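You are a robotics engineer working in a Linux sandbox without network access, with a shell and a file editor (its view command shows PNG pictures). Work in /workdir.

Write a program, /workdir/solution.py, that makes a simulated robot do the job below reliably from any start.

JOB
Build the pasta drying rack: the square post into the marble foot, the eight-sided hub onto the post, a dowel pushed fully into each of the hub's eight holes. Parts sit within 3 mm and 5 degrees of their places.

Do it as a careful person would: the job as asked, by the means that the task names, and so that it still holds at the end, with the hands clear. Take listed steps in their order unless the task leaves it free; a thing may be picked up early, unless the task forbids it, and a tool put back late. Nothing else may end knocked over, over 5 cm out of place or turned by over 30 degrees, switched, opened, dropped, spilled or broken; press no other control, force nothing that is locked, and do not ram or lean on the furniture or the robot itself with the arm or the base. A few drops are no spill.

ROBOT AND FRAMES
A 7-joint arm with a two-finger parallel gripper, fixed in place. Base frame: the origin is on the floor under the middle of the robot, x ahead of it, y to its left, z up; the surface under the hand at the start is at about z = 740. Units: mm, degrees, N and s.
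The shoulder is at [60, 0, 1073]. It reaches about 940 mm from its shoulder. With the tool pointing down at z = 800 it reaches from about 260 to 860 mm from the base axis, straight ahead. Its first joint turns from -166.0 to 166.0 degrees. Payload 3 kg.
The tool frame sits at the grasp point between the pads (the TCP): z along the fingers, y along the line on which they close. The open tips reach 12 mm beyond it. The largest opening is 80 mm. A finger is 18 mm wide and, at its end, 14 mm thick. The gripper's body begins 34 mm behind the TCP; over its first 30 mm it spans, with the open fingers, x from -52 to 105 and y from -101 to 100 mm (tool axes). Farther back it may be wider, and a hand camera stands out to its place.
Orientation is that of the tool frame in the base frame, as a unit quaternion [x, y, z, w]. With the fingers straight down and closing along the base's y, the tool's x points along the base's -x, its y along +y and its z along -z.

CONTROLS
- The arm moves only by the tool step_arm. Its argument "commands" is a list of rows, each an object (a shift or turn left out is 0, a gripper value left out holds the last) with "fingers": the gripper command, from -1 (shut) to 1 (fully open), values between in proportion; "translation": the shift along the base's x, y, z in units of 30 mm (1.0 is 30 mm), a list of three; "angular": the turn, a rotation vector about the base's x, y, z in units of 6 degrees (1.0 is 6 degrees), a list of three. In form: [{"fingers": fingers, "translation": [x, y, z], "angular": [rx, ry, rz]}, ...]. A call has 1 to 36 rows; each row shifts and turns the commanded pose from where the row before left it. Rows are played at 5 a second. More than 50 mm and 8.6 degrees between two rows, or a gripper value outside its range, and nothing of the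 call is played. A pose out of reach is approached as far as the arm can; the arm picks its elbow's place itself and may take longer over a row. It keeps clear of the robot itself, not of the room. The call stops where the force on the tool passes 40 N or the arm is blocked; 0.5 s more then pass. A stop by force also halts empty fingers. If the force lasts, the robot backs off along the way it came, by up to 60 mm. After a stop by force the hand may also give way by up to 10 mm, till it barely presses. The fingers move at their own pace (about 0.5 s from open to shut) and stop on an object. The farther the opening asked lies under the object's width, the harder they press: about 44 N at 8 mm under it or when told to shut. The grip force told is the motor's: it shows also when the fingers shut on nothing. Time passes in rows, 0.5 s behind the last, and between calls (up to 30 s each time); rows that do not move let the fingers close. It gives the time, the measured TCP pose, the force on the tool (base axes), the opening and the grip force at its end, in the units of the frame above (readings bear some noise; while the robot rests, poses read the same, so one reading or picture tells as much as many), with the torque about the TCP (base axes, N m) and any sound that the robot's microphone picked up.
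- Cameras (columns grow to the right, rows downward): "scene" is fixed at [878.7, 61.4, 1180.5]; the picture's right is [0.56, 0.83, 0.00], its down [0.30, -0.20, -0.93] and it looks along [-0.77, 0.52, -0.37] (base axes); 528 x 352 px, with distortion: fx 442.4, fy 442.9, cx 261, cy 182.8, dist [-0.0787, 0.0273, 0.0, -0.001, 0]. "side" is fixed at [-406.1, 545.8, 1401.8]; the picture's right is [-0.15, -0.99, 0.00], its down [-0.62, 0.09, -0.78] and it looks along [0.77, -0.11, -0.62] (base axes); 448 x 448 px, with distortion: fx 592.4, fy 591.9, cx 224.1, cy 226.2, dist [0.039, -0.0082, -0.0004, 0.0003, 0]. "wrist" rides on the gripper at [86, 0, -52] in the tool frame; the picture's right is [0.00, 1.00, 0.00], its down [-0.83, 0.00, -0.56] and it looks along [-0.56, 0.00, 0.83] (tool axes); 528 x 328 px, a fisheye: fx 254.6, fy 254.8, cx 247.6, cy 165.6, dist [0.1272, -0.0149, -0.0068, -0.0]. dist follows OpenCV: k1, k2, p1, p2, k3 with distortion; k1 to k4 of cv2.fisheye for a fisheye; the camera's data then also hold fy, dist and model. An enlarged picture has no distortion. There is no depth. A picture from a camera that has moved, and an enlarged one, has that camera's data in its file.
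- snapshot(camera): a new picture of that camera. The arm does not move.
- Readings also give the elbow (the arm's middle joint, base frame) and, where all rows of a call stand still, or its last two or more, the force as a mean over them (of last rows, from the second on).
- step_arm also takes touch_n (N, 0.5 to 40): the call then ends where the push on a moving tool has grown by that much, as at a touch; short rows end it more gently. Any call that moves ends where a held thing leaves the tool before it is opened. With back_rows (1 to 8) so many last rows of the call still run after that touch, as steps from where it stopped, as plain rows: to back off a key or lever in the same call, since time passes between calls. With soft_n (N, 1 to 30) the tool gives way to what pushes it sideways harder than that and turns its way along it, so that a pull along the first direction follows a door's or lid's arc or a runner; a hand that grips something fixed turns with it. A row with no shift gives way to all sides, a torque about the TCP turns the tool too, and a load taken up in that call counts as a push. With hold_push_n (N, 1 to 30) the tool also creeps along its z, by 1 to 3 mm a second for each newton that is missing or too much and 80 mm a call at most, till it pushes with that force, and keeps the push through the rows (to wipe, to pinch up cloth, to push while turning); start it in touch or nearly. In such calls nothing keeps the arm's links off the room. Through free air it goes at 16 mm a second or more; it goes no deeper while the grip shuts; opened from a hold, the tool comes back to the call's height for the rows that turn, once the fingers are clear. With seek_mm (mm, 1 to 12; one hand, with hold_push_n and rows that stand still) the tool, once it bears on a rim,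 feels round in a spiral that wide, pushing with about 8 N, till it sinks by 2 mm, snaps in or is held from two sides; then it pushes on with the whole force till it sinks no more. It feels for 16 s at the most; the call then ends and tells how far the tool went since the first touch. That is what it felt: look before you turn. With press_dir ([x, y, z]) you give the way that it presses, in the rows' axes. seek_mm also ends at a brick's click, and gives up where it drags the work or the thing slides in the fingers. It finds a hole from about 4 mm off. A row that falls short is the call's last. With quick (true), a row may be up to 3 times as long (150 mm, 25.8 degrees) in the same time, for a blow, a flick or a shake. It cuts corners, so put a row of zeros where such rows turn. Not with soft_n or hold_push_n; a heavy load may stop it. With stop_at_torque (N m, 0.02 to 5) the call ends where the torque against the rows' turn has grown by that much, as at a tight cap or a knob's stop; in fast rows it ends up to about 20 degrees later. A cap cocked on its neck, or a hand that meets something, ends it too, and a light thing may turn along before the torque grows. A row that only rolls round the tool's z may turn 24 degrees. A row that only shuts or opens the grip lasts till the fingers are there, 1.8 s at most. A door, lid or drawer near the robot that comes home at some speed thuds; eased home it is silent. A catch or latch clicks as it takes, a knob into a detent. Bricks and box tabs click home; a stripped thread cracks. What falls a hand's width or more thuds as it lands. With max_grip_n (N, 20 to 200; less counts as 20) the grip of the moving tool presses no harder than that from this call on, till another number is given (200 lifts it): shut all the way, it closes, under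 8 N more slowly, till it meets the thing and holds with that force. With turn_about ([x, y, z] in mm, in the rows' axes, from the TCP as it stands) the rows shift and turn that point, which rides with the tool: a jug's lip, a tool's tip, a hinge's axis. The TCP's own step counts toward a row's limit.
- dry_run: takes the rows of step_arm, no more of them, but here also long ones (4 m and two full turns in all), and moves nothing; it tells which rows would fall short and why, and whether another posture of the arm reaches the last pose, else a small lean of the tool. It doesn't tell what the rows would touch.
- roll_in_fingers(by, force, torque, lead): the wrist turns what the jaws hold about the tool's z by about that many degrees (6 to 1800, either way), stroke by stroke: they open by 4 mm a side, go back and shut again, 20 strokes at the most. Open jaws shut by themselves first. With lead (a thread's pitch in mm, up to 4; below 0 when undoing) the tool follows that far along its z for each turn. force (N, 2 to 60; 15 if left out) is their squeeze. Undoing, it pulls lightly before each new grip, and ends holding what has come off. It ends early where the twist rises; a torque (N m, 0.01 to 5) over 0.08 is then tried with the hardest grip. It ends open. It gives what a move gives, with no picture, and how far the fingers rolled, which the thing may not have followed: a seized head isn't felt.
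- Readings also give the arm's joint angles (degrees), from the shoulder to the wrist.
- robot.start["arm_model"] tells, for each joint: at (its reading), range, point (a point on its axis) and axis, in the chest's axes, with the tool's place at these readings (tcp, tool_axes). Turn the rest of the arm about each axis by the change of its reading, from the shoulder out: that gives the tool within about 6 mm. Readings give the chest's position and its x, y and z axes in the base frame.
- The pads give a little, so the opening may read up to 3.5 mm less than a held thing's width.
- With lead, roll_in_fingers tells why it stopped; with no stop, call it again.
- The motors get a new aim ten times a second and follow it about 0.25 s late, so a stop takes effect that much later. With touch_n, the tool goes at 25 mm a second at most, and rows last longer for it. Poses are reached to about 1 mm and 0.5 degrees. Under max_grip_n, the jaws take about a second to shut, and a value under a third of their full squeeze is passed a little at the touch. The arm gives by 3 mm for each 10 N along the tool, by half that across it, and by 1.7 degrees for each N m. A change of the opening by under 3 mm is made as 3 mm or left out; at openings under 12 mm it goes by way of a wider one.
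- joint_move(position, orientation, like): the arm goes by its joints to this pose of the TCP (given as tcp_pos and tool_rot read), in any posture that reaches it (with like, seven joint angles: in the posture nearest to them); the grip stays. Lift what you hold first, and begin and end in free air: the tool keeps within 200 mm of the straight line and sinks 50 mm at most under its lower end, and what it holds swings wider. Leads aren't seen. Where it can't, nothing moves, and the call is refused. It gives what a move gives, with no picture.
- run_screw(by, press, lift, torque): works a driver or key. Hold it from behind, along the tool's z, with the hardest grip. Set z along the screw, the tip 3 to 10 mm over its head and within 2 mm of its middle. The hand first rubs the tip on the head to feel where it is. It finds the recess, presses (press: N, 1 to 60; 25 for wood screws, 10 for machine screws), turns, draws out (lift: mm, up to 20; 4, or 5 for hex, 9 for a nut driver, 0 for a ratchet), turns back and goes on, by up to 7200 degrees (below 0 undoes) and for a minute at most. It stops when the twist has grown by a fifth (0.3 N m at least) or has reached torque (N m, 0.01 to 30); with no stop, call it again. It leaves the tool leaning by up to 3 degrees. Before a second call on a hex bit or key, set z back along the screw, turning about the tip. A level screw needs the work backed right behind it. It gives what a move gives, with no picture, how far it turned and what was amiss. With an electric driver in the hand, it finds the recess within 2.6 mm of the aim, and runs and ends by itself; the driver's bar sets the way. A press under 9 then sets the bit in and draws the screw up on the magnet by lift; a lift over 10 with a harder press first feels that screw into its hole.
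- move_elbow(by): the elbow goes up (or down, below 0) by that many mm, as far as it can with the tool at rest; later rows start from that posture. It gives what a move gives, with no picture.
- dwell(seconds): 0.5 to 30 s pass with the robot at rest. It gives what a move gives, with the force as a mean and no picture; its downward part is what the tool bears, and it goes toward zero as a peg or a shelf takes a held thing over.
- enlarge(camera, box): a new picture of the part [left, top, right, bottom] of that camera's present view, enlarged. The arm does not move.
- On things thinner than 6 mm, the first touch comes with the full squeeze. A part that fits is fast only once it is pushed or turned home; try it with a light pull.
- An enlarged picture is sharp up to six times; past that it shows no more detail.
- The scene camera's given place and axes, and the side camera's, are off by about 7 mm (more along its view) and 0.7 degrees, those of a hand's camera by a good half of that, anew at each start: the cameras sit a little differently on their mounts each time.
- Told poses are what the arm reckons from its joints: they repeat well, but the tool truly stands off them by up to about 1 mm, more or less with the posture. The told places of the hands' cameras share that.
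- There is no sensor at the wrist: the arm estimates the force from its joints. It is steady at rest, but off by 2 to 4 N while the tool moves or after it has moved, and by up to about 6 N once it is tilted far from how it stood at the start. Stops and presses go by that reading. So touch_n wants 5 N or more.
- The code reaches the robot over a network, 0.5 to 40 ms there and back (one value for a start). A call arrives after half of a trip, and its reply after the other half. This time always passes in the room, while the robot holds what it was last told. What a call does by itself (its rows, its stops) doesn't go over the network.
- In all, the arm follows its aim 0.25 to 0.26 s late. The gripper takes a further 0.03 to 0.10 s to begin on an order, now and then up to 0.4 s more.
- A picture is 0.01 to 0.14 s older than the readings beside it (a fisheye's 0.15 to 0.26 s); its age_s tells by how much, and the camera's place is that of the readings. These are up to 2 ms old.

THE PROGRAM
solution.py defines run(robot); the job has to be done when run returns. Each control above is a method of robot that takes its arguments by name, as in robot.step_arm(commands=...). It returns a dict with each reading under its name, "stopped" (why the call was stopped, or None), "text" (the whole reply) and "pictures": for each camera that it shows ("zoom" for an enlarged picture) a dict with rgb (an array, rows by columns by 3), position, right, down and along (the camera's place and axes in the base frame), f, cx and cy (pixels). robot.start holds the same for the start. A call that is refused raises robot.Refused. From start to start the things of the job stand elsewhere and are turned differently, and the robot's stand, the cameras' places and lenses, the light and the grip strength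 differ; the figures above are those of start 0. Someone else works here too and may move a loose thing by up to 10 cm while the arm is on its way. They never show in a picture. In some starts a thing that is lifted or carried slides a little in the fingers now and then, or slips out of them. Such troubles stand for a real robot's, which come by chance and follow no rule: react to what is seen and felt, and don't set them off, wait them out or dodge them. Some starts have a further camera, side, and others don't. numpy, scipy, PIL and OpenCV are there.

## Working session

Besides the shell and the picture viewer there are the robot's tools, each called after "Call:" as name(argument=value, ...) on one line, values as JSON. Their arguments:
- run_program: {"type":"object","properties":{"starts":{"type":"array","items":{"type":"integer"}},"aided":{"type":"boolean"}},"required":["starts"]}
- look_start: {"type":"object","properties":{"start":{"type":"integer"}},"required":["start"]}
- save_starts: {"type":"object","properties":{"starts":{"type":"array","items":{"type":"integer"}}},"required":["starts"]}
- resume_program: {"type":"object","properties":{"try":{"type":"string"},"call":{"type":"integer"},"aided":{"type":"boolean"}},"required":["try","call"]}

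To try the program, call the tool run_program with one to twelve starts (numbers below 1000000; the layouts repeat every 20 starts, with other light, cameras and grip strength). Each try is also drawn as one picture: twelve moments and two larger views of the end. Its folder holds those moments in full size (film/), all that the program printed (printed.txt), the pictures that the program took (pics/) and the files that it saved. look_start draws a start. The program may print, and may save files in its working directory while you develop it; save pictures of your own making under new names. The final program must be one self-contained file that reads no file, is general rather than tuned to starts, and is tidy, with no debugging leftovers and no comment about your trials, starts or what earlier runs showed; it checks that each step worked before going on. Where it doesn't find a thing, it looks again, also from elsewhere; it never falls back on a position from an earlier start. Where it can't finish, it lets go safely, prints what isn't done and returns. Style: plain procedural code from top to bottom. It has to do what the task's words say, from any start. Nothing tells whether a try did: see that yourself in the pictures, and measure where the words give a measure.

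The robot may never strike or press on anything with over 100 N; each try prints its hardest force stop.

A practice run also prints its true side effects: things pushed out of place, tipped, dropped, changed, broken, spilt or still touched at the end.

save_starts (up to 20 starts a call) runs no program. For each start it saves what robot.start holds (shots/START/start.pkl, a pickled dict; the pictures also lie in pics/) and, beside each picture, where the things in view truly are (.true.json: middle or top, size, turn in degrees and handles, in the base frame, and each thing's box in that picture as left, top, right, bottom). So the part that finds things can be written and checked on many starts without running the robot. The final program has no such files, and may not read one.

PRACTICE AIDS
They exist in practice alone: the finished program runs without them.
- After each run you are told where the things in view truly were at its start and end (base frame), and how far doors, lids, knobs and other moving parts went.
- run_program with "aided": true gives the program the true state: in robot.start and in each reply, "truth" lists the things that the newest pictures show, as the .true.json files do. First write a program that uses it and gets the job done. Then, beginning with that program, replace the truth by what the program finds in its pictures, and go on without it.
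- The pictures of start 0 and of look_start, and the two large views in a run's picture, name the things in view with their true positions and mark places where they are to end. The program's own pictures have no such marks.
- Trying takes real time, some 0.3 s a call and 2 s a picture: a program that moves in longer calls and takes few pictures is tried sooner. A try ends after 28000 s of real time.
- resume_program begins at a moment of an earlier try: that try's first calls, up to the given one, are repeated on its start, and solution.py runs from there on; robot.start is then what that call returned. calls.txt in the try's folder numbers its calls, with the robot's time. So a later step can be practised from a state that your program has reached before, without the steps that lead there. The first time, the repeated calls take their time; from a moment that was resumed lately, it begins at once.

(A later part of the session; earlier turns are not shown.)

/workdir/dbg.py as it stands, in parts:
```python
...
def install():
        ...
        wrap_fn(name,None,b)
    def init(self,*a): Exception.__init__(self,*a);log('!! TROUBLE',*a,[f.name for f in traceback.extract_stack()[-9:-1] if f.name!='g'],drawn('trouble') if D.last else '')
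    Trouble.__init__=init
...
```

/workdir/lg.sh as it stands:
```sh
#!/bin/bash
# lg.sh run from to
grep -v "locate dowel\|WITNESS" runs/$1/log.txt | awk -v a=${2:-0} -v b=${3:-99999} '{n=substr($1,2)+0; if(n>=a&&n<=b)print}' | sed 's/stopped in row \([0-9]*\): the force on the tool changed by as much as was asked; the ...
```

Call:
run_program(starts=[54,60,61,62,63,64,65,66,67,68,69,78])

```text
start 54: the program ran to its end; ended at 1049 s after 796 calls; force stops 0; side effects: none; picture: runs/033_start54/film.png
truly, at the start (base frame, mm): marble foot middle [306.0, 636.0, 767.0], turned -50.0 degrees; square post middle [464.0, 683.0, 752.0], turned -36.0 degrees; eight-sided hub middle [204.0, 516.0, 779.0], turned -161.0 degrees; dowel middle [366.0, 345.0, 758.0], turned 53.0 degrees; dowel middle [387.0, 373.0, 758.0], turned 53.0 degrees; dowel middle [407.0, 400.0, 758.0], turned 53.0 degrees; dowel middle [427.0, 427.0, 758.0], turned 53.0 degrees; dowel middle [447.0, 455.0, 758.0], turned 53.0 degrees; dowel middle [468.0, 482.0, 758.0], turned 53.0 degrees; dowel middle [488.0, 509.0, 758.0], turned 53.0 degrees; dowel middle [508.0, 536.0, 758.0], turned 53.0 degrees; brown mailer right front ear middle [20.0, 684.0, 741.0], turned to -0.0 degrees (shut 90.0, open 0.0); brown mailer right inner wall middle [132.0, 695.0, 741.0], turned to 0.0 degrees (shut 90.0, open 0.0); brown mailer right wall top middle [109.0, 717.0, 741.0], turned to 0.0 degrees (shut 90.0, open 0.0); brown mailer right outer wall middle [86.0, 740.0, 741.0], turned to -0.0 degrees (shut 90.0, open 0.0); brown mailer front wall middle [-66.0, 768.0, 741.0], turned to 0.0 degrees (shut 90.0, open 0.0)
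truly, at the end (base frame, mm): marble foot middle [306.0, 636.0, 767.0], turned -50.0 degrees; square post middle [306.0, 636.0, 866.0], turned 40.0 degrees; eight-sided hub middle [306.0, 636.0, 997.0], turned -140.0 degrees; dowel middle [297.0, 538.0, 996.0], turned 29.0 degrees; dowel middle [369.0, 561.0, 995.0], turned 52.0 degrees; dowel middle [404.0, 627.0, 995.0], turned 102.0 degrees; dowel middle [231.0, 573.0, 995.0], turned -37.0 degrees; dowel middle [382.0, 698.0, 995.0], turned 131.0 degrees; dowel middle [316.0, 734.0, 995.0], turned -172.0 degrees; dowel middle [209.0, 645.0, 995.0], turned -79.0 degrees; dowel middle [243.0, 712.0, 995.0], turned -127.0 degrees
truly, parts that move: brown mailer right front ear turns from 90 (shut) to 0 (open) degrees: -0 at the start, -0 to -0 on the way, -0 at the end; brown mailer right inner wall turns from 90 (shut) to 0 (open) degrees: 0 at the start, 0 to 0 on the way, 0 at the end; brown mailer right wall top turns from 90 (shut) to 0 (open) degrees: 0 at the start, 0 to 0 on the way, 0 at the end; brown mailer right outer wall turns from 90 (shut) to 0 (open) degrees: -0 at the start, -0 to -0 on the way, -0 at the end; brown mailer front wall turns from 90 (shut) to 0 (open) degrees: 0 at the start, 0 to 0 on the way, 0 at the end; brown mailer right back ear turns from 90 (shut) to 0 (open) degrees: 0 at the start, 0 to 0 on the way, 0 at the end; brown mailer right lid wing turns from 90 (shut) to 0 (open) degrees: 0 at the start, 0 to 0 on the way, 0 at the end
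Trouble: the dowel slipped out of the fingers.
Trouble: the dowel slipped out of the fingers.
Trouble: the dowel slipped out of the fingers.
The rack is built.

start 60: the program ran to its end; ended at 839 s after 572 calls; force stops 0; side effects: none; picture: runs/033_start60/film.png
truly, at the start (base frame, mm): marble foot middle [235.0, 616.0, 767.0], turned -130.0 degrees; square post middle [430.0, 653.0, 752.0], turned -49.0 degrees; eight-sided hub middle [97.0, 537.0, 779.0], turned 43.0 degrees; dowel middle [259.0, 375.0, 758.0], turned 38.0 degrees; dowel middle [286.0, 395.0, 758.0], turned 38.0 degrees; dowel middle [313.0, 416.0, 758.0], turned 38.0 degrees; dowel middle [340.0, 437.0, 758.0], turned 38.0 degrees; dowel middle [367.0, 458.0, 758.0], turned 38.0 degrees; dowel middle [394.0, 479.0, 758.0], turned 38.0 degrees; dowel middle [421.0, 499.0, 758.0], turned 38.0 degrees; dowel middle [448.0, 520.0, 758.0], turned 38.0 degrees; curd mould middle [544.0, 149.0, 773.0], turned 45.0 degrees; whey pan middle [474.0, 290.0, 751.0], turned 45.0 degrees; follower disc middle [629.0, 234.0, 754.0], turned 45.0 degrees
truly, at the end (base frame, mm): marble foot middle [235.0, 616.0, 767.0], turned -130.0 degrees; square post middle [234.0, 616.0, 866.0], turned 140.0 degrees; eight-sided hub middle [234.0, 616.0, 997.0], turned 50.0 degrees; dowel middle [243.0, 518.0, 996.0], turned 140.0 degrees; dowel middle [310.0, 553.0, 995.0], turned 65.0 degrees; dowel middle [171.0, 542.0, 995.0], turned -23.0 degrees; dowel middle [332.0, 625.0, 995.0], turned 110.0 degrees; dowel middle [298.0, 691.0, 996.0], turned 146.0 degrees; dowel middle [137.0, 608.0, 995.0], turned -71.0 degrees; dowel middle [225.0, 714.0, 995.0], turned -161.0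 degrees; dowel middle [159.0, 679.0, 995.0], turned -115.0 degrees
truly, parts that move: brown mailer right inner wall turns from 90 (shut) to 0 (open) degrees: 0 at the start, 0 to 0 on the way, 0 at the end; brown mailer right wall top turns from 90 (shut) to 0 (open) degrees: 0 at the start, 0 to 0 on the way, 0 at the end; brown mailer right outer wall turns from 90 (shut) to 0 (open) degrees: -0 at the start, -0 to -0 on the way, -0 at the end; brown mailer right front ear turns from 90 (shut) to 0 (open) degrees: -0 at the start, -0 to -0 on the way, -0 at the end; brown mailer right back ear turns from 90 (shut) to 0 (open) degrees: 0 at the start, 0 to 0 on the way, 0 at the end; brown mailer right lid wing turns from 90 (shut) to 0 (open) degrees: 0 at the start, 0 to 0 on the way, 0 at the end
Trouble: the post isn't where it was.
The rack is built.

start 61: the program ran to its end; ended at 852 s after 625 calls; force stops 0; side effects: none; picture: runs/033_start61/film.png
truly, at the start (base frame, mm): marble foot middle [455.0, 577.0, 767.0], turned -48.0 degrees; square post middle [573.0, 650.0, 752.0], turned -47.0 degrees; eight-sided hub middle [300.0, 498.0, 779.0], turned -73.0 degrees; dowel middle [463.0, 301.0, 758.0], turned 39.0 degrees; dowel middle [489.0, 322.0, 758.0], turned 39.0 degrees; dowel middle [516.0, 344.0, 758.0], turned 39.0 degrees; dowel middle [543.0, 365.0, 758.0], turned 39.0 degrees; dowel middle [569.0, 386.0, 758.0], turned 39.0 degrees; dowel middle [596.0, 407.0, 758.0], turned 39.0 degrees; dowel middle [622.0, 429.0, 758.0], turned 39.0 degrees; dowel middle [649.0, 450.0, 758.0], turned 39.0 degrees; brown mailer right inner wall middle [273.0, 624.0, 741.0], turned to 0.0 degrees (shut 90.0, open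 0.0); brown mailer right front ear middle [162.0, 613.0, 741.0], turned to -0.0 degrees (shut 90.0, open 0.0); brown mailer right wall top middle [251.0, 647.0, 741.0], turned to 0.0 degrees (shut 90.0, open 0.0); brown mailer right outer wall middle [228.0, 670.0, 741.0], turned to -0.0 degrees (shut 90.0, open 0.0); dowel rest middle [557.0, 376.0, 749.0], turned -51.0 degrees
truly, at the end (base frame, mm): marble foot middle [455.0, 578.0, 767.0], turned -47.0 degrees; square post middle [455.0, 578.0, 866.0], turned 133.0 degrees; eight-sided hub middle [455.0, 578.0, 997.0], turned -47.0 degrees; dowel middle [452.0, 480.0, 996.0], turned 100.0 degrees; dowel middle [523.0, 507.0, 995.0], turned 56.0 degrees; dowel middle [553.0, 575.0, 996.0], turned 93.0 degrees; dowel middle [384.0, 511.0, 995.0], turned -34.0 degrees; dowel middle [527.0, 646.0, 996.0], turned 138.0 degrees; dowel middle [460.0, 676.0, 996.0], turned -48.0 degrees; dowel middle [357.0, 582.0, 995.0], turned 100.0 degrees; dowel middle [390.0, 652.0, 995.0], turned -127.0 degrees
truly, parts that move: brown mailer right inner wall turns from 90 (shut) to 0 (open) degrees: 0 at the start, 0 to 0 on the way, 0 at the end; brown mailer right front ear turns from 90 (shut) to 0 (open) degrees: -0 at the start, -0 to -0 on the way, -0 at the end; brown mailer right wall top turns from 90 (shut) to 0 (open) degrees: 0 at the start, 0 to 0 on the way, 0 at the end; brown mailer right outer wall turns from 90 (shut) to 0 (open) degrees: -0 at the start, -0 to -0 on the way, -0 at the end; brown mailer right back ear turns from 90 (shut) to 0 (open) degrees: 0 at the start, 0 to 0 on the way, 0 at the end; brown mailer right lid wing turns from 90 (shut) to 0 (open) degrees: 0 at the start, 0 to 0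 on the way, 0 at the end
Trouble: the dowel slipped out of the fingers.
Trouble: the hand met something on its way to the dowel.
The rack is built.

start 62: the program ran to its end; ended at 779 s after 516 calls; force stops 0; side effects: none; picture: runs/033_start62/film.png
truly, at the start (base frame, mm): marble foot middle [277.0, 652.0, 767.0], turned 37.0 degrees; square post middle [382.0, 741.0, 752.0], turned -46.0 degrees; eight-sided hub middle [103.0, 591.0, 779.0], turned 20.0 degrees; dowel middle [287.0, 365.0, 758.0], turned 45.0 degrees; dowel middle [311.0, 389.0, 758.0], turned 45.0 degrees; dowel middle [335.0, 413.0, 758.0], turned 45.0 degrees; dowel middle [359.0, 437.0, 758.0], turned 45.0 degrees; dowel middle [383.0, 461.0, 758.0], turned 45.0 degrees; dowel middle [407.0, 485.0, 758.0], turned 45.0 degrees; dowel middle [431.0, 509.0, 758.0], turned 45.0 degrees; dowel middle [455.0, 533.0, 758.0], turned 45.0 degrees; dowel rest middle [371.0, 450.0, 749.0], turned -45.0 degrees; brown mailer right inner wall middle [96.0, 730.0, 741.0], turned to 0.0 degrees (shut 90.0, open 0.0); brown mailer right front ear middle [-15.0, 719.0, 741.0], turned to -0.0 degrees (shut 90.0, open 0.0); brown mailer right wall top middle [74.0, 753.0, 741.0], turned to 0.0 degrees (shut 90.0, open 0.0)
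truly, at the end (base frame, mm): marble foot middle [277.0, 651.0, 767.0], turned 37.0 degrees; square post middle [277.0, 651.0, 866.0], turned 127.0 degrees; eight-sided hub middle [277.0, 652.0, 997.0], turned 37.0 degrees; dowel middle [264.0, 554.0, 996.0], turned 13.0 degrees; dowel middle [336.0, 573.0, 995.0], turned 51.0 degrees; dowel middle [374.0, 638.0, 995.0], turned 97.0 degrees; dowel middle [199.0, 592.0, 995.0], turned -38.0 degrees; dowel middle [356.0, 710.0, 995.0], turned 130.0 degrees; dowel middle [291.0, 749.0, 996.0], turned -170.0 degrees; dowel middle [180.0, 666.0, 995.0], turned -82.0 degrees; dowel middle [218.0, 730.0, 996.0], turned 19.0 degrees
truly, parts that move: brown mailer right inner wall turns from 90 (shut) to 0 (open) degrees: 0 at the start, 0 to 0 on the way, 0 at the end; brown mailer right front ear turns from 90 (shut) to 0 (open) degrees: -0 at the start, -0 to -0 on the way, -0 at the end; brown mailer right wall top turns from 90 (shut) to 0 (open) degrees: 0 at the start, 0 to 0 on the way, 0 at the end; brown mailer right outer wall turns from 90 (shut) to 0 (open) degrees: -0 at the start, -0 to -0 on the way, -0 at the end; brown mailer right back ear turns from 90 (shut) to 0 (open) degrees: 0 at the start, 0 to 0 on the way, 0 at the end; brown mailer right lid wing turns from 90 (shut) to 0 (open) degrees: 0 at the start, 0 to 0 on the way, 0 at the end
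The rack is built.

start 63: the program ran to its end; ended at 721 s after 488 calls; force stops 0; side effects: none; picture: runs/033_start63/film.png
truly, at the start (base frame, mm): marble foot middle [260.0, 627.0, 767.0], turned -54.0 degrees; square post middle [423.0, 699.0, 752.0], turned -38.0 degrees; eight-sided hub middle [214.0, 457.0, 779.0], turned 139.0 degrees; dowel middle [314.0, 346.0, 758.0], turned 48.0 degrees; dowel middle [337.0, 371.0, 758.0], turned 48.0 degrees; dowel middle [360.0, 397.0, 758.0], turned 48.0 degrees; dowel middle [383.0, 422.0, 758.0], turned 48.0 degrees; dowel middle [406.0, 447.0, 758.0], turned 48.0 degrees; dowel middle [429.0, 472.0, 758.0], turned 48.0 degrees; dowel middle [452.0, 497.0, 758.0], turned 48.0 degrees; dowel middle [475.0, 522.0, 758.0], turned 48.0 degrees; dowel rest middle [395.0, 435.0, 749.0], turned -42.0 degrees; whey pan middle [544.0, 290.0, 751.0], turned 45.0 degrees; brown mailer right inner wall middle [132.0, 695.0, 741.0], turned to 0.0 degrees (shut 90.0, open 0.0)
truly, at the end (base frame, mm): marble foot middle [260.0, 627.0, 767.0], turned -53.0 degrees; square post middle [260.0, 627.0, 866.0], turned 37.0 degrees; eight-sided hub middle [260.0, 628.0, 997.0], turned 127.0 degrees; dowel middle [318.0, 549.0, 995.0], turned 47.0 degrees; dowel middle [245.0, 531.0, 995.0], turned 6.0 degrees; dowel middle [357.0, 613.0, 995.0], turned 97.0 degrees; dowel middle [339.0, 686.0, 996.0], turned 132.0 degrees; dowel middle [181.0, 569.0, 995.0], turned -38.0 degrees; dowel middle [275.0, 725.0, 995.0], turned -173.0 degrees; dowel middle [163.0, 642.0, 995.0], turned -80.0 degrees; dowel middle [202.0, 707.0, 995.0], turned -128.0 degrees
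truly, parts that move: brown mailer right inner wall turns from 90 (shut) to 0 (open) degrees: 0 at the start, 0 to 0 on the way, 0 at the end; brown mailer right wall top turns from 90 (shut) to 0 (open) degrees: 0 at the start, 0 to 0 on the way, 0 at the end; brown mailer right outer wall turns from 90 (shut) to 0 (open) degrees: -0 at the start, -0 to -0 on the way, -0 at the end; brown mailer right back ear turns from 90 (shut) to 0 (open) degrees: 0 at the start, 0 to 0 on the way, 0 at the end; brown mailer right front ear turns from 90 (shut) to 0 (open) degrees: -0 at the start, -0 to -0 on the way, -0 at the end; brown mailer right lid wing turns from 90 (shut) to 0 (open) degrees: 0 at the start, 0 to 0 on the way, 0 at the end
The rack is built.

start 64: the program ran to its end; ended at 789 s after 534 calls; force stops 0; side effects: none; picture: runs/033_start64/film.png
truly, at the start (base frame, mm): marble foot middle [303.0, 599.0, 767.0], turned -31.0 degrees; square post middle [501.0, 587.0, 752.0], turned -40.0 degrees; eight-sided hub middle [252.0, 417.0, 779.0], turned -48.0 degrees; dowel middle [370.0, 290.0, 758.0], turned 45.0 degrees; dowel middle [394.0, 315.0, 758.0], turned 45.0 degrees; dowel middle [418.0, 339.0, 758.0], turned 45.0 degrees; dowel middle [442.0, 363.0, 758.0], turned 45.0 degrees; dowel middle [466.0, 387.0, 758.0], turned 45.0 degrees; dowel middle [490.0, 411.0, 758.0], turned 45.0 degrees; dowel middle [514.0, 435.0, 758.0], turned 45.0 degrees; dowel middle [538.0, 459.0, 758.0], turned 45.0 degrees; brown mailer right front ear middle [55.0, 648.0, 741.0], turned to -0.0 degrees (shut 90.0, open 0.0); brown mailer right inner wall middle [167.0, 660.0, 741.0], turned to 0.0 degrees (shut 90.0, open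 0.0); brown mailer right wall top middle [144.0, 682.0, 741.0], turned to 0.0 degrees (shut 90.0, open 0.0); brown mailer right outer wall middle [121.0, 705.0, 741.0], turned to -0.0 degrees (shut 90.0, open 0.0)
truly, at the end (base frame, mm): marble foot middle [303.0, 600.0, 767.0], turned -31.0 degrees; square post middle [303.0, 600.0, 866.0], turned 149.0 degrees; eight-sided hub middle [303.0, 600.0, 997.0], turned -31.0 degrees; dowel middle [328.0, 505.0, 995.0], turned -175.0 degrees; dowel middle [388.0, 550.0, 995.0], turned 73.0 degrees; dowel middle [253.0, 515.0, 995.0], turned -15.0 degrees; dowel middle [398.0, 624.0, 995.0], turned 122.0 degrees; dowel middle [353.0, 684.0, 995.0], turned 166.0 degrees; dowel middle [208.0, 576.0, 995.0], turned -60.0 degrees; dowel middle [279.0, 695.0, 996.0], turned -147.0 degrees; dowel middle [219.0, 650.0, 995.0], turned -104.0 degrees
truly, parts that move: brown mailer right front ear turns from 90 (shut) to 0 (open) degrees: -0 at the start, -0 to -0 on the way, -0 at the end; brown mailer right inner wall turns from 90 (shut) to 0 (open) degrees: 0 at the start, 0 to 0 on the way, 0 at the end; brown mailer right wall top turns from 90 (shut) to 0 (open) degrees: 0 at the start, 0 to 0 on the way, 0 at the end; brown mailer right outer wall turns from 90 (shut) to 0 (open) degrees: -0 at the start, -0 to -0 on the way, -0 at the end; brown mailer right back ear turns from 90 (shut) to 0 (open) degrees: 0 at the start, 0 to 0 on the way, 0 at the end; brown mailer right lid wing turns from 90 (shut) to 0 (open) degrees: 0 at the start, 0 to 0 on the way, 0 at the end
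Trouble: the fingers didn't get hold of the hub.
The rack is built.

start 65: the program ran to its end; ended at 731 s after 488 calls; force stops 0; side effects: none; picture: runs/033_start65/film.png
truly, at the start (base frame, mm): marble foot middle [269.0, 629.0, 767.0], turned -46.0 degrees; square post middle [411.0, 722.0, 752.0], turned -43.0 degrees; eight-sided hub middle [247.0, 443.0, 779.0], turned 138.0 degrees; dowel middle [371.0, 336.0, 758.0], turned 49.0 degrees; dowel middle [394.0, 362.0, 758.0], turned 49.0 degrees; dowel middle [416.0, 388.0, 758.0], turned 49.0 degrees; dowel middle [438.0, 414.0, 758.0], turned 49.0 degrees; dowel middle [460.0, 439.0, 758.0], turned 49.0 degrees; dowel middle [482.0, 465.0, 758.0], turned 49.0 degrees; dowel middle [504.0, 491.0, 758.0], turned 49.0 degrees; dowel middle [527.0, 517.0, 758.0], turned 49.0 degrees; brown mailer right front ear middle [20.0, 684.0, 741.0], turned to -0.0 degrees (shut 90.0, open 0.0); brown mailer right inner wall middle [132.0, 695.0, 741.0], turned to 0.0 degrees (shut 90.0, open 0.0); brown mailer right wall top middle [109.0, 717.0, 741.0], turned to 0.0 degrees (shut 90.0, open 0.0); brown mailer right outer wall middle [86.0, 740.0, 741.0], turned to -0.0 degrees (shut 90.0, open 0.0); brown mailer front wall middle [-66.0, 768.0, 741.0], turned to 0.0 degrees (shut 90.0, open 0.0)
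truly, at the end (base frame, mm): marble foot middle [269.0, 630.0, 767.0], turned -46.0 degrees; square post middle [269.0, 629.0, 866.0], turned 44.0 degrees; eight-sided hub middle [269.0, 630.0, 997.0], turned 134.0 degrees; dowel middle [337.0, 559.0, 995.0], turned 60.0 degrees; dowel middle [267.0, 531.0, 995.0], turned 13.0 degrees; dowel middle [367.0, 628.0, 995.0], turned 106.0 degrees; dowel middle [198.0, 562.0, 995.0], turned -31.0 degrees; dowel middle [340.0, 697.0, 996.0], turned 139.0 degrees; dowel middle [270.0, 728.0, 995.0], turned -164.0 degrees; dowel middle [171.0, 632.0, 995.0], turned -74.0 degrees; dowel middle [201.0, 700.0, 995.0], turned -119.0 degrees
truly, parts that move: brown mailer right front ear turns from 90 (shut) to 0 (open) degrees: -0 at the start, -0 to -0 on the way, -0 at the end; brown mailer right inner wall turns from 90 (shut) to 0 (open) degrees: 0 at the start, 0 to 0 on the way, 0 at the end; brown mailer right wall top turns from 90 (shut) to 0 (open) degrees: 0 at the start, 0 to 0 on the way, 0 at the end; brown mailer right outer wall turns from 90 (shut) to 0 (open) degrees: -0 at the start, -0 to -0 on the way, -0 at the end; brown mailer front wall turns from 90 (shut) to 0 (open) degrees: 0 at the start, 0 to 0 on the way, 0 at the end; brown mailer right back ear turns from 90 (shut) to 0 (open) degrees: 0 at the start, 0 to 0 on the way, 0 at the end; brown mailer right lid wing turns from 90 (shut) to 0 (open) degrees: 0 at the start, 0 to 0 on the way, 0 at the end
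The rack is built.

start 66: the program ran to its end; ended at 789 s after 558 calls; force stops 0; side effects: none; picture: runs/033_start66/film.png
truly, at the start (base frame, mm): marble foot middle [370.0, 541.0, 767.0], turned -50.0 degrees; square post middle [541.0, 615.0, 752.0], turned -50.0 degrees; eight-sided hub middle [217.0, 461.0, 779.0], turned -98.0 degrees; dowel middle [394.0, 262.0, 758.0], turned 47.0 degrees; dowel middle [417.0, 286.0, 758.0], turned 47.0 degrees; dowel middle [440.0, 311.0, 758.0], turned 47.0 degrees; dowel middle [463.0, 336.0, 758.0], turned 47.0 degrees; dowel middle [486.0, 361.0, 758.0], turned 47.0 degrees; dowel middle [510.0, 386.0, 758.0], turned 47.0 degrees; dowel middle [533.0, 411.0, 758.0], turned 47.0 degrees; dowel middle [556.0, 436.0, 758.0], turned 47.0 degrees; dowel rest middle [475.0, 349.0, 749.0], turned -43.0 degrees; whey pan middle [615.0, 219.0, 751.0], turned 45.0 degrees; curd mould middle [686.0, 78.0, 773.0], turned 45.0 degrees
truly, at the end (base frame, mm): marble foot middle [370.0, 541.0, 767.0], turned -50.0 degrees; square post middle [370.0, 541.0, 866.0], turned 130.0 degrees; eight-sided hub middle [370.0, 541.0, 997.0], turned -140.0 degrees; dowel middle [361.0, 444.0, 996.0], turned 14.0 degrees; dowel middle [433.0, 466.0, 995.0], turned 53.0 degrees; dowel middle [468.0, 533.0, 995.0], turned 99.0 degrees; dowel middle [295.0, 478.0, 995.0], turned -35.0 degrees; dowel middle [446.0, 604.0, 995.0], turned 143.0 degrees; dowel middle [381.0, 639.0, 996.0], turned -30.0 degrees; dowel middle [272.0, 551.0, 995.0], turned -79.0 degrees; dowel middle [309.0, 618.0, 996.0], turned -98.0 degrees
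truly, parts that move: brown mailer right inner wall turns from 90 (shut) to 0 (open) degrees: 0 at the start, 0 to 0 on the way, 0 at the end; brown mailer right wall top turns from 90 (shut) to 0 (open) degrees: 0 at the start, 0 to 0 on the way, 0 at the end; brown mailer right outer wall turns from 90 (shut) to 0 (open) degrees: -0 at the start, -0 to -0 on the way, -0 at the end; brown mailer right back ear turns from 90 (shut) to 0 (open) degrees: 0 at the start, 0 to 0 on the way, 0 at the end; brown mailer right front ear turns from 90 (shut) to 0 (open) degrees: -0 at the start, -0 to -0 on the way, -0 at the end; brown mailer right lid wing turns from 90 (shut) to 0 (open) degrees: 0 at the start, 0 to 0 on the way, 0 at the end
The rack is built.

start 67: the program ran to its end; ended at 900 s after 669 calls; force stops 0; side effects: none; picture: runs/033_start67/film.png
truly, at the start (base frame, mm): marble foot middle [319.0, 624.0, 767.0], turned -51.0 degrees; square post middle [479.0, 655.0, 752.0], turned -47.0 degrees; eight-sided hub middle [207.0, 510.0, 779.0], turned -52.0 degrees; dowel middle [312.0, 362.0, 758.0], turned 37.0 degrees; dowel middle [339.0, 382.0, 758.0], turned 37.0 degrees; dowel middle [367.0, 403.0, 758.0], turned 37.0 degrees; dowel middle [394.0, 423.0, 758.0], turned 37.0 degrees; dowel middle [421.0, 444.0, 758.0], turned 37.0 degrees; dowel middle [448.0, 464.0, 758.0], turned 37.0 degrees; dowel middle [475.0, 485.0, 758.0], turned 37.0 degrees; dowel middle [502.0, 505.0, 758.0], turned 37.0 degrees; dowel rest middle [408.0, 434.0, 749.0], turned -53.0 degrees; whey pan middle [544.0, 290.0, 751.0], turned 45.0 degrees
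truly, at the end (base frame, mm): marble foot middle [318.0, 624.0, 767.0], turned -51.0 degrees; square post middle [318.0, 624.0, 866.0], turned 129.0 degrees; eight-sided hub middle [318.0, 624.0, 997.0], turned -51.0 degrees; dowel middle [308.0, 526.0, 996.0], turned 17.0 degrees; dowel middle [381.0, 549.0, 995.0], turned 54.0 degrees; dowel middle [416.0, 615.0, 995.0], turned 101.0 degrees; dowel middle [242.0, 562.0, 995.0], turned -38.0 degrees; dowel middle [393.0, 687.0, 995.0], turned 133.0 degrees; dowel middle [220.0, 634.0, 995.0], turned -80.0 degrees; dowel middle [325.0, 723.0, 995.0], turned -8.0 degrees; dowel middle [256.0, 700.0, 996.0], turned 21.0 degrees
truly, parts that move: brown mailer right inner wall turns from 90 (shut) to 0 (open) degrees: 0 at the start, 0 to 0 on the way, 0 at the end; brown mailer right wall top turns from 90 (shut) to 0 (open) degrees: 0 at the start, 0 to 0 on the way, 0 at the end; brown mailer right outer wall turns from 90 (shut) to 0 (open) degrees: -0 at the start, -0 to -0 on the way, -0 at the end; brown mailer right back ear turns from 90 (shut) to 0 (open) degrees: 0 at the start, 0 to 0 on the way, 0 at the end; brown mailer right front ear turns from 90 (shut) to 0 (open) degrees: -0 at the start, -0 to -0 on the way, -0 at the end; brown mailer right lid wing turns from 90 (shut) to 0 (open) degrees: 0 at the start, 0 to 0 on the way, 0 at the end
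Trouble: the dowel slipped out of the fingers.
Trouble: the hand met something on its way to the dowel.
The rack is built.

start 68: the program ran to its end; ended at 726 s after 490 calls; force stops 0; side effects: none; picture: runs/033_start68/film.png
truly, at the start (base frame, mm): marble foot middle [324.0, 492.0, 767.0], turned -38.0 degrees; square post middle [474.0, 523.0, 752.0], turned -38.0 degrees; eight-sided hub middle [152.0, 403.0, 779.0], turned 20.0 degrees; dowel middle [350.0, 213.0, 758.0], turned 43.0 degrees; dowel middle [375.0, 236.0, 758.0], turned 43.0 degrees; dowel middle [399.0, 259.0, 758.0], turned 43.0 degrees; dowel middle [424.0, 283.0, 758.0], turned 43.0 degrees; dowel middle [449.0, 306.0, 758.0], turned 43.0 degrees; dowel middle [474.0, 329.0, 758.0], turned 43.0 degrees; dowel middle [498.0, 353.0, 758.0], turned 43.0 degrees; dowel middle [523.0, 376.0, 758.0], turned 43.0 degrees; whey pan middle [544.0, 148.0, 751.0], turned 45.0 degrees; dowel rest middle [437.0, 295.0, 749.0], turned -47.0 degrees; curd mould middle [615.0, 7.0, 773.0], turned 45.0 degrees; follower disc middle [700.0, 92.0, 754.0], turned 45.0 degrees
truly, at the end (base frame, mm): marble foot middle [324.0, 492.0, 767.0], turned -38.0 degrees; square post middle [324.0, 491.0, 866.0], turned 142.0 degrees; eight-sided hub middle [325.0, 492.0, 997.0], turned -38.0 degrees; dowel middle [336.0, 394.0, 996.0], turned 13.0 degrees; dowel middle [402.0, 431.0, 995.0], turned 68.0 degrees; dowel middle [264.0, 415.0, 995.0], turned -24.0 degrees; dowel middle [422.0, 503.0, 995.0], turned 113.0 degrees; dowel middle [386.0, 568.0, 995.0], turned 158.0 degrees; dowel middle [227.0, 481.0, 995.0], turned -69.0 degrees; dowel middle [313.0, 589.0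, 996.0], turned -154.0 degrees; dowel middle [248.0, 553.0, 995.0], turned -116.0 degrees
truly, parts that move: brown mailer right inner wall turns from 90 (shut) to 0 (open) degrees: 0 at the start, 0 to 0 on the way, 0 at the end; brown mailer right wall top turns from 90 (shut) to 0 (open) degrees: 0 at the start, 0 to 0 on the way, 0 at the end; brown mailer right outer wall turns from 90 (shut) to 0 (open) degrees: -0 at the start, -0 to -0 on the way, -0 at the end; brown mailer right back ear turns from 90 (shut) to 0 (open) degrees: 0 at the start, 0 to 0 on the way, 0 at the end; brown mailer right lid wing turns from 90 (shut) to 0 (open) degrees: 0 at the start, 0 to 0 on the way, 0 at the end; brown mailer right front ear turns from 90 (shut) to 0 (open) degrees: -0 at the start, -0 to -0 on the way, -0 at the end
The rack is built.

start 69: the program ran to its end; ended at 766 s after 486 calls; force stops 0; side effects: none; picture: runs/033_start69/film.png
truly, at the start (base frame, mm): marble foot middle [380.0, 639.0, 767.0], turned -45.0 degrees; square post middle [531.0, 705.0, 752.0], turned -42.0 degrees; eight-sided hub middle [215.0, 576.0, 779.0], turned -58.0 degrees; dowel middle [389.0, 377.0, 758.0], turned 49.0 degrees; dowel middle [411.0, 402.0, 758.0], turned 49.0 degrees; dowel middle [434.0, 428.0, 758.0], turned 49.0 degrees; dowel middle [456.0, 453.0, 758.0], turned 49.0 degrees; dowel middle [478.0, 479.0, 758.0], turned 49.0 degrees; dowel middle [501.0, 504.0, 758.0], turned 49.0 degrees; dowel middle [523.0, 530.0, 758.0], turned 49.0 degrees; dowel middle [546.0, 555.0, 758.0], turned 49.0 degrees; whey pan middle [615.0, 290.0, 751.0], turned 45.0 degrees; curd mould middle [686.0, 148.0, 773.0], turned 45.0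 degrees; dowel rest middle [468.0, 467.0, 749.0], turned -41.0 degrees; follower disc middle [771.0, 233.0, 754.0], turned 45.0 degrees
truly, at the end (base frame, mm): marble foot middle [380.0, 639.0, 767.0], turned -45.0 degrees; square post middle [380.0, 639.0, 866.0], turned 45.0 degrees; eight-sided hub middle [380.0, 639.0, 997.0], turned -45.0 degrees; dowel middle [380.0, 541.0, 996.0], turned 20.0 degrees; dowel middle [449.0, 570.0, 995.0], turned 60.0 degrees; dowel middle [311.0, 570.0, 995.0], turned -30.0 degrees; dowel middle [478.0, 639.0, 996.0], turned 95.0 degrees; dowel middle [450.0, 708.0, 995.0], turned 138.0 degrees; dowel middle [380.0, 737.0, 996.0], turned -27.0 degrees; dowel middle [282.0, 640.0, 995.0], turned -75.0 degrees; dowel middle [310.0, 708.0, 996.0], turned 15.0 degrees
truly, parts that move: brown mailer right inner wall turns from 90 (shut) to 0 (open) degrees: 0 at the start, 0 to 0 on the way, 0 at the end; brown mailer right wall top turns from 90 (shut) to 0 (open) degrees: 0 at the start, 0 to 0 on the way, 0 at the end; brown mailer right outer wall turns from 90 (shut) to 0 (open) degrees: -0 at the start, -0 to -0 on the way, -0 at the end; brown mailer right back ear turns from 90 (shut) to 0 (open) degrees: 0 at the start, 0 to 0 on the way, 0 at the end; brown mailer right front ear turns from 90 (shut) to 0 (open) degrees: -0 at the start, -0 to -0 on the way, -0 at the end; brown mailer right lid wing turns from 90 (shut) to 0 (open) degrees: 0 at the start, 0 to 0 on the way, 0 at the end
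The rack is built.

start 78: the program ran to its end; ended at 874 s after 570 calls; force stops 0; side effects: none; picture: runs/033_start78/film.png
truly, at the start (base frame, mm): marble foot middle [354.0, 679.0, 767.0], turned -50.0 degrees; square post middle [487.0, 716.0, 752.0], turned -41.0 degrees; eight-sided hub middle [278.0, 511.0, 779.0], turned -154.0 degrees; dowel middle [386.0, 392.0, 758.0], turned 53.0 degrees; dowel middle [406.0, 419.0, 758.0], turned 53.0 degrees; dowel middle [427.0, 446.0, 758.0], turned 53.0 degrees; dowel middle [447.0, 473.0, 758.0], turned 53.0 degrees; dowel middle [468.0, 500.0, 758.0], turned 53.0 degrees; dowel middle [488.0, 528.0, 758.0], turned 53.0 degrees; dowel middle [509.0, 555.0, 758.0], turned 53.0 degrees; dowel middle [529.0, 582.0, 758.0], turned 53.0 degrees; brown mailer right front ear middle [56.0, 719.0, 741.0], turned to -0.0 degrees (shut 90.0, open 0.0); brown mailer right inner wall middle [167.0, 730.0, 741.0], turned to 0.0 degrees (shut 90.0, open 0.0); brown mailer right wall top middle [145.0, 753.0, 741.0], turned to 0.0 degrees (shut 90.0, open 0.0); brown mailer right outer wall middle [122.0, 776.0, 741.0], turned to -0.0 degrees (shut 90.0, open 0.0)
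truly, at the end (base frame, mm): marble foot middle [353.0, 680.0, 767.0], turned -49.0 degrees; square post middle [353.0, 680.0, 866.0], turned 131.0 degrees; eight-sided hub middle [353.0, 680.0, 997.0], turned -139.0 degrees; dowel middle [346.0, 582.0, 996.0], turned 16.0 degrees; dowel middle [417.0, 606.0, 995.0], turned 58.0 degrees; dowel middle [451.0, 673.0, 996.0], turned 91.0 degrees; dowel middle [279.0, 616.0, 995.0], turned -36.0 degrees; dowel middle [427.0, 745.0, 995.0], turned 136.0 degrees; dowel middle [360.0, 778.0, 995.0], turned -17.0 degrees; dowel middle [255.0, 687.0, 995.0], turned -82.0 degrees; dowel middle [289.0, 754.0, 996.0], turned 22.0 degrees
truly, parts that move: brown mailer right front ear turns from 90 (shut) to 0 (open) degrees: -0 at the start, -0 to -0 on the way, -0 at the end; brown mailer right inner wall turns from 90 (shut) to 0 (open) degrees: 0 at the start, 0 to 0 on the way, 0 at the end; brown mailer right wall top turns from 90 (shut) to 0 (open) degrees: 0 at the start, 0 to 0 on the way, 0 at the end; brown mailer right outer wall turns from 90 (shut) to 0 (open) degrees: -0 at the start, -0 to -0 on the way, -0 at the end; brown mailer right back ear turns from 90 (shut) to 0 (open) degrees: 0 at the start, 0 to 0 on the way, 0 at the end; brown mailer right lid wing turns from 90 (shut) to 0 (open) degrees: 0 at the start, 0 to 0 on the way, 0 at the end
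Trouble: the hand didn't get where it should.
The rack is built.
```

```bash
cd /workdir; grep -H "TROUBLE" runs/033_*/log.txt | sed 's/runs.033_//; s/.log.txt:/ /; s/!! TROUBLE//' | cut -c1-190; grep -H "holes" runs/033_*/log.txt | sed 's/runs.033_//; s/.log.txt:/ /' | cut -c1-130; grep -c "> False" runs/033_*/log.txt | sed 's/runs.033_//; s/.log.txt//' | tr '\n' ' '
```

```text
start54 [239 301s]  the dowel slipped out of the fingers ['run', 'build', 'pick_dowel', 'move', 'glide', 'note'] q 0.96 d100 d101
start54 [367 471s]  the dowel slipped out of the fingers ['run', 'build', 'pick_dowel', 'move', 'glide', 'note'] q 0.95 d146 d147
start54 [466 587s]  the dowel slipped out of the fingers ['run', 'build', 'pick_dowel', 'move', 'glide', 'note'] q 0.94 d189 d190
start60 [68 75s]  the post isn't where it was ['<module>', 'run', 'run', 'build', 'pick_post', 'close_in'] q 0.44 d040 d041
start61 [199 280s]  the dowel slipped out of the fingers ['build', 'pick_dowel', 'rise', 'move', 'glide', 'note'] q 0.94 d062 d063
start61 [259 337s]  the hand met something on its way to the dowel ['<module>', 'run', 'run', 'build', 'pick_dowel', 'grasp'] q 0.97 d100 d101
start64 [111 147s]  the fingers didn't get hold of the hub ['run', 'run', 'build', 'pick_hub', 'grasp'] q 0.93 d047
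start67 [179 227s]  the dowel slipped out of the fingers ['build', 'pick_dowel', 'rise', 'move', 'glide', 'note'] q 0.91 d075 d076
start67 [239 291s]  the hand met something on its way to the dowel ['<module>', 'run', 'run', 'build', 'pick_dowel', 'grasp'] q 0.97 d113 d114
start78 [138 180s]  the hand didn't get where it should ['run', 'run', 'build', 'stand_post', 'seat', 'move'] q -0.93 d036 d037
start54 [264 314s]   holes {2: 23.6}
start54 [392 484s]   holes {2: 22.5, 3: 21.4}
start54 [491 600s]   holes {2: 23.2, 3: 22.5, 1: 22.2}
start54 [795 1046s]   holes {2: 22.0, 3: 21.6, 1: 21.5, 0: 21.6, 4: 22.9, 7: 21.9, 6: 21.9, 5: 23.2}
start60 [571 836s]   holes {2: 22.5, 1: 22.0, 3: 23.5, 0: 22.0, 7: 21.6, 4: 22.1, 6: 21.6, 5: 21.7}
start61 [224 297s]   holes {2: 22.9}
start61 [284 350s]   holes {2: 22.4}
start61 [623 849s]   holes {2: 24.2, 3: 20.4, 1: 22.3, 0: 21.4, 4: 22.5, 7: 21.3, 6: 21.5, 5: 21.5}
start62 [476 738s]   holes {2: 21.9, 3: 23.8, 1: 22.0, 0: 18.9, 4: 22.3, 7: 21.5, 6: 21.8, 5: 21.6}
start62 [515 776s]   holes {2: 23.2, 3: 21.7, 1: 21.8, 0: 21.5, 4: 22.1, 7: 21.8, 6: 22.0, 5: 22.3}
start63 [487 718s]   holes {2: 22.6, 3: 24.4, 1: 23.6, 4: 22.5, 0: 22.6, 7: 22.1, 5: 22.8, 6: 20.9}
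start64 [533 786s]   holes {2: 23.3, 1: 23.2, 3: 22.9, 0: 22.0, 7: 21.4, 4: 22.0, 6: 21.1, 5: 21.6}
start65 [487 729s]   holes {2: 22.4, 3: 20.3, 1: 20.9, 0: 21.5, 4: 22.4, 7: 21.9, 5: 22.9, 6: 23.6}
start66 [557 786s]   holes {2: 22.8, 3: 23.0, 1: 22.5, 0: 22.2, 4: 22.8, 7: 21.6, 6: 21.7, 5: 21.8}
start67 [204 244s]   holes {}
start67 [264 308s]   holes {}
start67 [668 897s]   holes {2: 22.5, 1: 20.1, 3: 20.6, 0: 21.4, 4: 22.3, 7: 21.9, 6: 22.3, 5: 22.6}
start68 [454 683s]   holes {4: 10.8, 3: 21.3, 5: 22.4, 2: 22.1, 1: 23.5, 6: 22.1, 0: 21.8, 7: 22.1}
start68 [490 726s]   holes {4: 23.5, 3: 22.5, 5: 22.3, 2: 22.6, 1: 22.1, 6: 21.9, 0: 21.9, 7: 21.8}
start69 [485 763s]   holes {2: 23.1, 3: 21.7, 1: 21.6, 0: 21.4, 7: 21.5, 4: 21.8, 6: 21.6, 5: 21.7}
start78 [567 870s]   holes {2: 22.3, 3: 23.6, 1: 22.1, 0: 22.2, 4: 22.5, 7: 22.3, 6: 22.6, 5: 22.3}
start54:6 start60:0 start61:0 start62:0 start63:0 start64:0 start65:0 start66:1 start67:0 start68:1 start69:1 start78:0 
```

```bash
cd /workdir; echo 54; grep "PUSH\|in hand dowel" runs/033_start54/log.txt | grep -B1 False | cut -c1-200; echo 68; W=200 ./lg.sh 033_start68 90 150 | grep "PUSH\|in hand dowel\|locate hub" ;  W=200 ./lg.sh 033_start68 440 490 | grep "spoke 4\|PUSH\|grasped"; echo 78; W=200 ./lg.sh 033_start78 60 175 | grep -v "pressed [0-9.]* 3 \|jump"
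```

```text
54
[304 368s]   in hand dowel tip [-56.17   0.15  10.46] change [-2.9   0.15 -3.14] turn [-0.01 -1.8  -0.48] op 11.0 q 0.99 d136 d137
[311 379s]   PUSH hole 3 dir 106 len 55 pitch -6 roll -0 from [ 0.6 -0.   1.9] f0 0.7 1:0.8 4:2.2 4:5.5 -> False q [ 73.  23.   6.  97. -10.  59.  89.]
[319 391s]   in hand dowel tip [-54.57   0.59   8.57] change [-0.08  0.45 -1.15] turn [ 0.07 -0.91 -0.25] op 11.0 q -0.94 d139 d140
[327 403s]   PUSH hole 3 dir 106 len 55 pitch -5 roll 0 from [2.6 0.1 2.1] f0 -0.1 1:1.5 4:-0.3 6:3.6 7:5.9 -> False q [73. 23.  5. 98. -8. 59. 87.]
--
[571 717s]   in hand dowel tip [-58.35  -0.14  12.61] change [-5.25 -0.14 -1.1 ] turn [-0.   -1.09 -0.39] op 10.9 q 0.96 d229 d230
[578 728s]   PUSH hole 4 dir 151 len 56 pitch -7 roll -1 from [ 1.1 -0.6  1.8] f0 -0.0 1:-0.7 4:1.4 5:6.4 -> False q [ 69.  12.   6. 114.  -8.  50.  40.]
[586 739s]   in hand dowel tip [-59.29   0.15  11.76] change [-4.48  0.3   0.73] turn [-0.02 -0.51 -0.14] op 10.9 q 0.97 d232 d233
[594 752s]   PUSH hole 4 dir 151 len 57 pitch -6 roll -1 from [3.1 0.9 1.3] f0 -0.1 1:-0.5 4:-0.9 7:3.9 8:6.8 -> False q [ 70.  12.   4. 114.  -7.  49.  39.]
[602 764s]   in hand dowel tip [-61.02   0.69   9.66] change [-4.97  0.55 -0.68] turn [ 0.09 -1.11 -0.26] op 10.9 q 0.97 d235 d236
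[610 776s]   PUSH hole 4 dir 151 len 58 pitch -5 roll -1 from [1.8 1.8 2. ] f0 1.1 1:-1.2 4:-0.6 6:1.9 8:5.1 -> False q [ 70.  12.   4. 114.  -6.  51.  38.]
--
[740 983s]   in hand dowel tip [-57.09  -0.13  11.67] change [-4.23 -0.13 -2.34] turn [-0.   -1.43 -0.28] op 10.8 q 0.92 d253 d254
[748 995s]   PUSH hole 5 dir -164 len 55 pitch -7 roll 0 from [ 0.9 -0.5  1.9] f0 0.4 0:-0.6 4:0.2 6:3.3 8:6.0 -> False q [ 65.  10.   1. 118.   3.  46. -20.]
68
[114 164s]   locate hub [324.  491.6 958.1] z[0.005, 0.003, 1.0] x-38.1 moved [-0.4 -0.1 -1.3] q 0.95 d039 
[133 199s]   locate hub [323.6 492.  958.1] z[0.0, -0.005, 1.0] x-38.6 moved [-0.4  0.4  0.1] q 0.87 d042 
[137 205s]   in hand dowel tip [-54.22  -0.61   5.  ] change [-0.03 -0.61 -0.88] turn [ 0.01 -0.29  0.16] op 10.8 q 1.00 d043 d044
[454 683s]    spoke 4 depth 10.8 droop 10.3 end 1 q 0.77 d090 d091 
[462 702s]   grasped dowel miss [0.06 0.38 0.48] [0.17 0.2  0.04] op 11.5 F [0.09 1.06 1.92] q [ 71.  12.   1. 114. -12.  58. 118.]
[465 708s]   PUSH hole 4 dir 80 len 54 pitch 0 roll -0 from [ -0.2   0.5 -11.4] f0 -1.9 14:2.5 15:6.5 -> False q [ 67.  10.   2. 117.  -1.  54. 108.]
[490 726s]    spoke 4 depth 23.5 droop 1.7 end 1 q 0.95 d108 d109 
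78
[60 82s]   in hand post tip [-118.64    1.08   38.12] change [-1.15  1.08 -0.64] turn [ 0.06 -0.26 -0.17] op 23.8 q -0.69 d023 d024 roll 12 [485.4 717.6 789.6] z[-0.697, 0.717, 0.005] x-134.6 
[62 87s] == stand_post cpu 7
[68 99s]   locate foot [354.8 680.5 738.1] z[-0.003, -0.0, 1.0] x40.2 moved [ 0.7  0.7 -2.6] q 0.89 d025 
[72 103s]   in hand post tip [-119.23    0.52   33.86] change [-0.6  -0.56 -4.26] turn [ 0.01 -2.25  0.24] op 23.5 q -0.87 d026 d027 roll 12 [352.9 681.3 938.2] z[0.022, -0.032, -0.999] x-49.9 
[77 111s]    STOPPED step_arm {'touch_n': 12} row 4 touch F [-3.5, 0.9, -1.7] tcp [364.7, 667.1, 921.3]
[93 127s]   in hand post tip [-119.81   -0.78   28.68] change [-0.58 -1.3  -5.18] turn [ 0.08 -2.43  0.61] op 23.5 q -0.82 d028 d029 roll 12 [355.  679.9 923. ] z[0.041, -0.031, -0.999] x-36.3 
[95 127s]   in hand post tip [-119.81   -0.78   28.72] change [0.   0.   0.04] turn [-0.    0.02 -0.01] op 23.5 q -0.96 d030 d031 roll 12 [355.  679.9 923. ] z[0.04, -0.031, -0.999] x-36.3 
[100 136s]    STOPPED step_arm {'touch_n': 12} row 4 touch F [-2.4, -0.1, -3.0] tcp [363.8, 668.8, 920.1]
[116 152s]   in hand post tip [-119.8    -0.06   28.91] change [0.01 0.71 0.2 ] turn [-0.03  0.13 -0.34] op 23.5 q -0.96 d032 d033 roll 12 [351.5 682.2 923.9] z[0.006, 0.006, -1.0] x-35.9 
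[121 160s]    STOPPED step_arm {'touch_n': 12} row 5 touch F [-3.9, 1.4, -3.9] tcp [367.0, 668.7, 918.9]
[137 177s]   in hand post tip [-120.07    0.86   26.59] change [-0.27  0.92 -2.32] turn [ 0.   -0.83 -0.44] op 23.5 q -0.93 d034 d035 roll 12 [355.5 681.2 919.9] z[0.018, -0.014, -1.0] x-36.2 
[138 180s] !! TROUBLE the hand didn't get where it should ['run', 'run', 'build', 'stand_post', 'seat', 'move'] q -0.93 d036 d037
[138 180s] == survey cpu 10
[146 195s]   locate foot None  q 0.27 d038 
[147 195s]   locate foot None  q 0.37 d039 
[150 199s]   locate foot [353.7 679.9 739.2] z[-0.0, -0.001, 1.0] x40.1 moved [ 0.6 -1.9  1.4] q 0.91 d040 
[153 202s]   locate hub None  q 0.35 d041 
[156 205s]   locate hub [277.7 511.3 739.5] z[-0.002, 0.001, 1.0] x25.8 moved [ 0.5 -1.3  1.7] q 0.95 d042 
[156 205s] == stand_post cpu 13
[163 220s]   locate foot [354.5 680.7 737.8] z[-0.003, 0.0, 1.0] x40.1 moved [ 0.8  0.9 -1.4] q 0.88 d043 
[167 224s]   in hand post tip [-119.84    0.66   28.03] change [ 0.22 -0.2   1.44] turn [ 0.   -0.31  0.09] op 23.5 q -0.98 d044 d045 roll 12 [353.2 682.9 937.2] z[-0.003, -0.008, -1.0] x-49.8 
[172 232s]    STOPPED step_arm {'touch_n': 12} row 5 touch F [-3.8, 0.6, -3.4] tcp [366.4, 666.5, 916.8]
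[174 237s]   pressed 12.2 20 [353.9 680.4 867.7] z[-0.001, 0.011, -1.0] x-51.4 [-3.52 -0.9   6.55]
```

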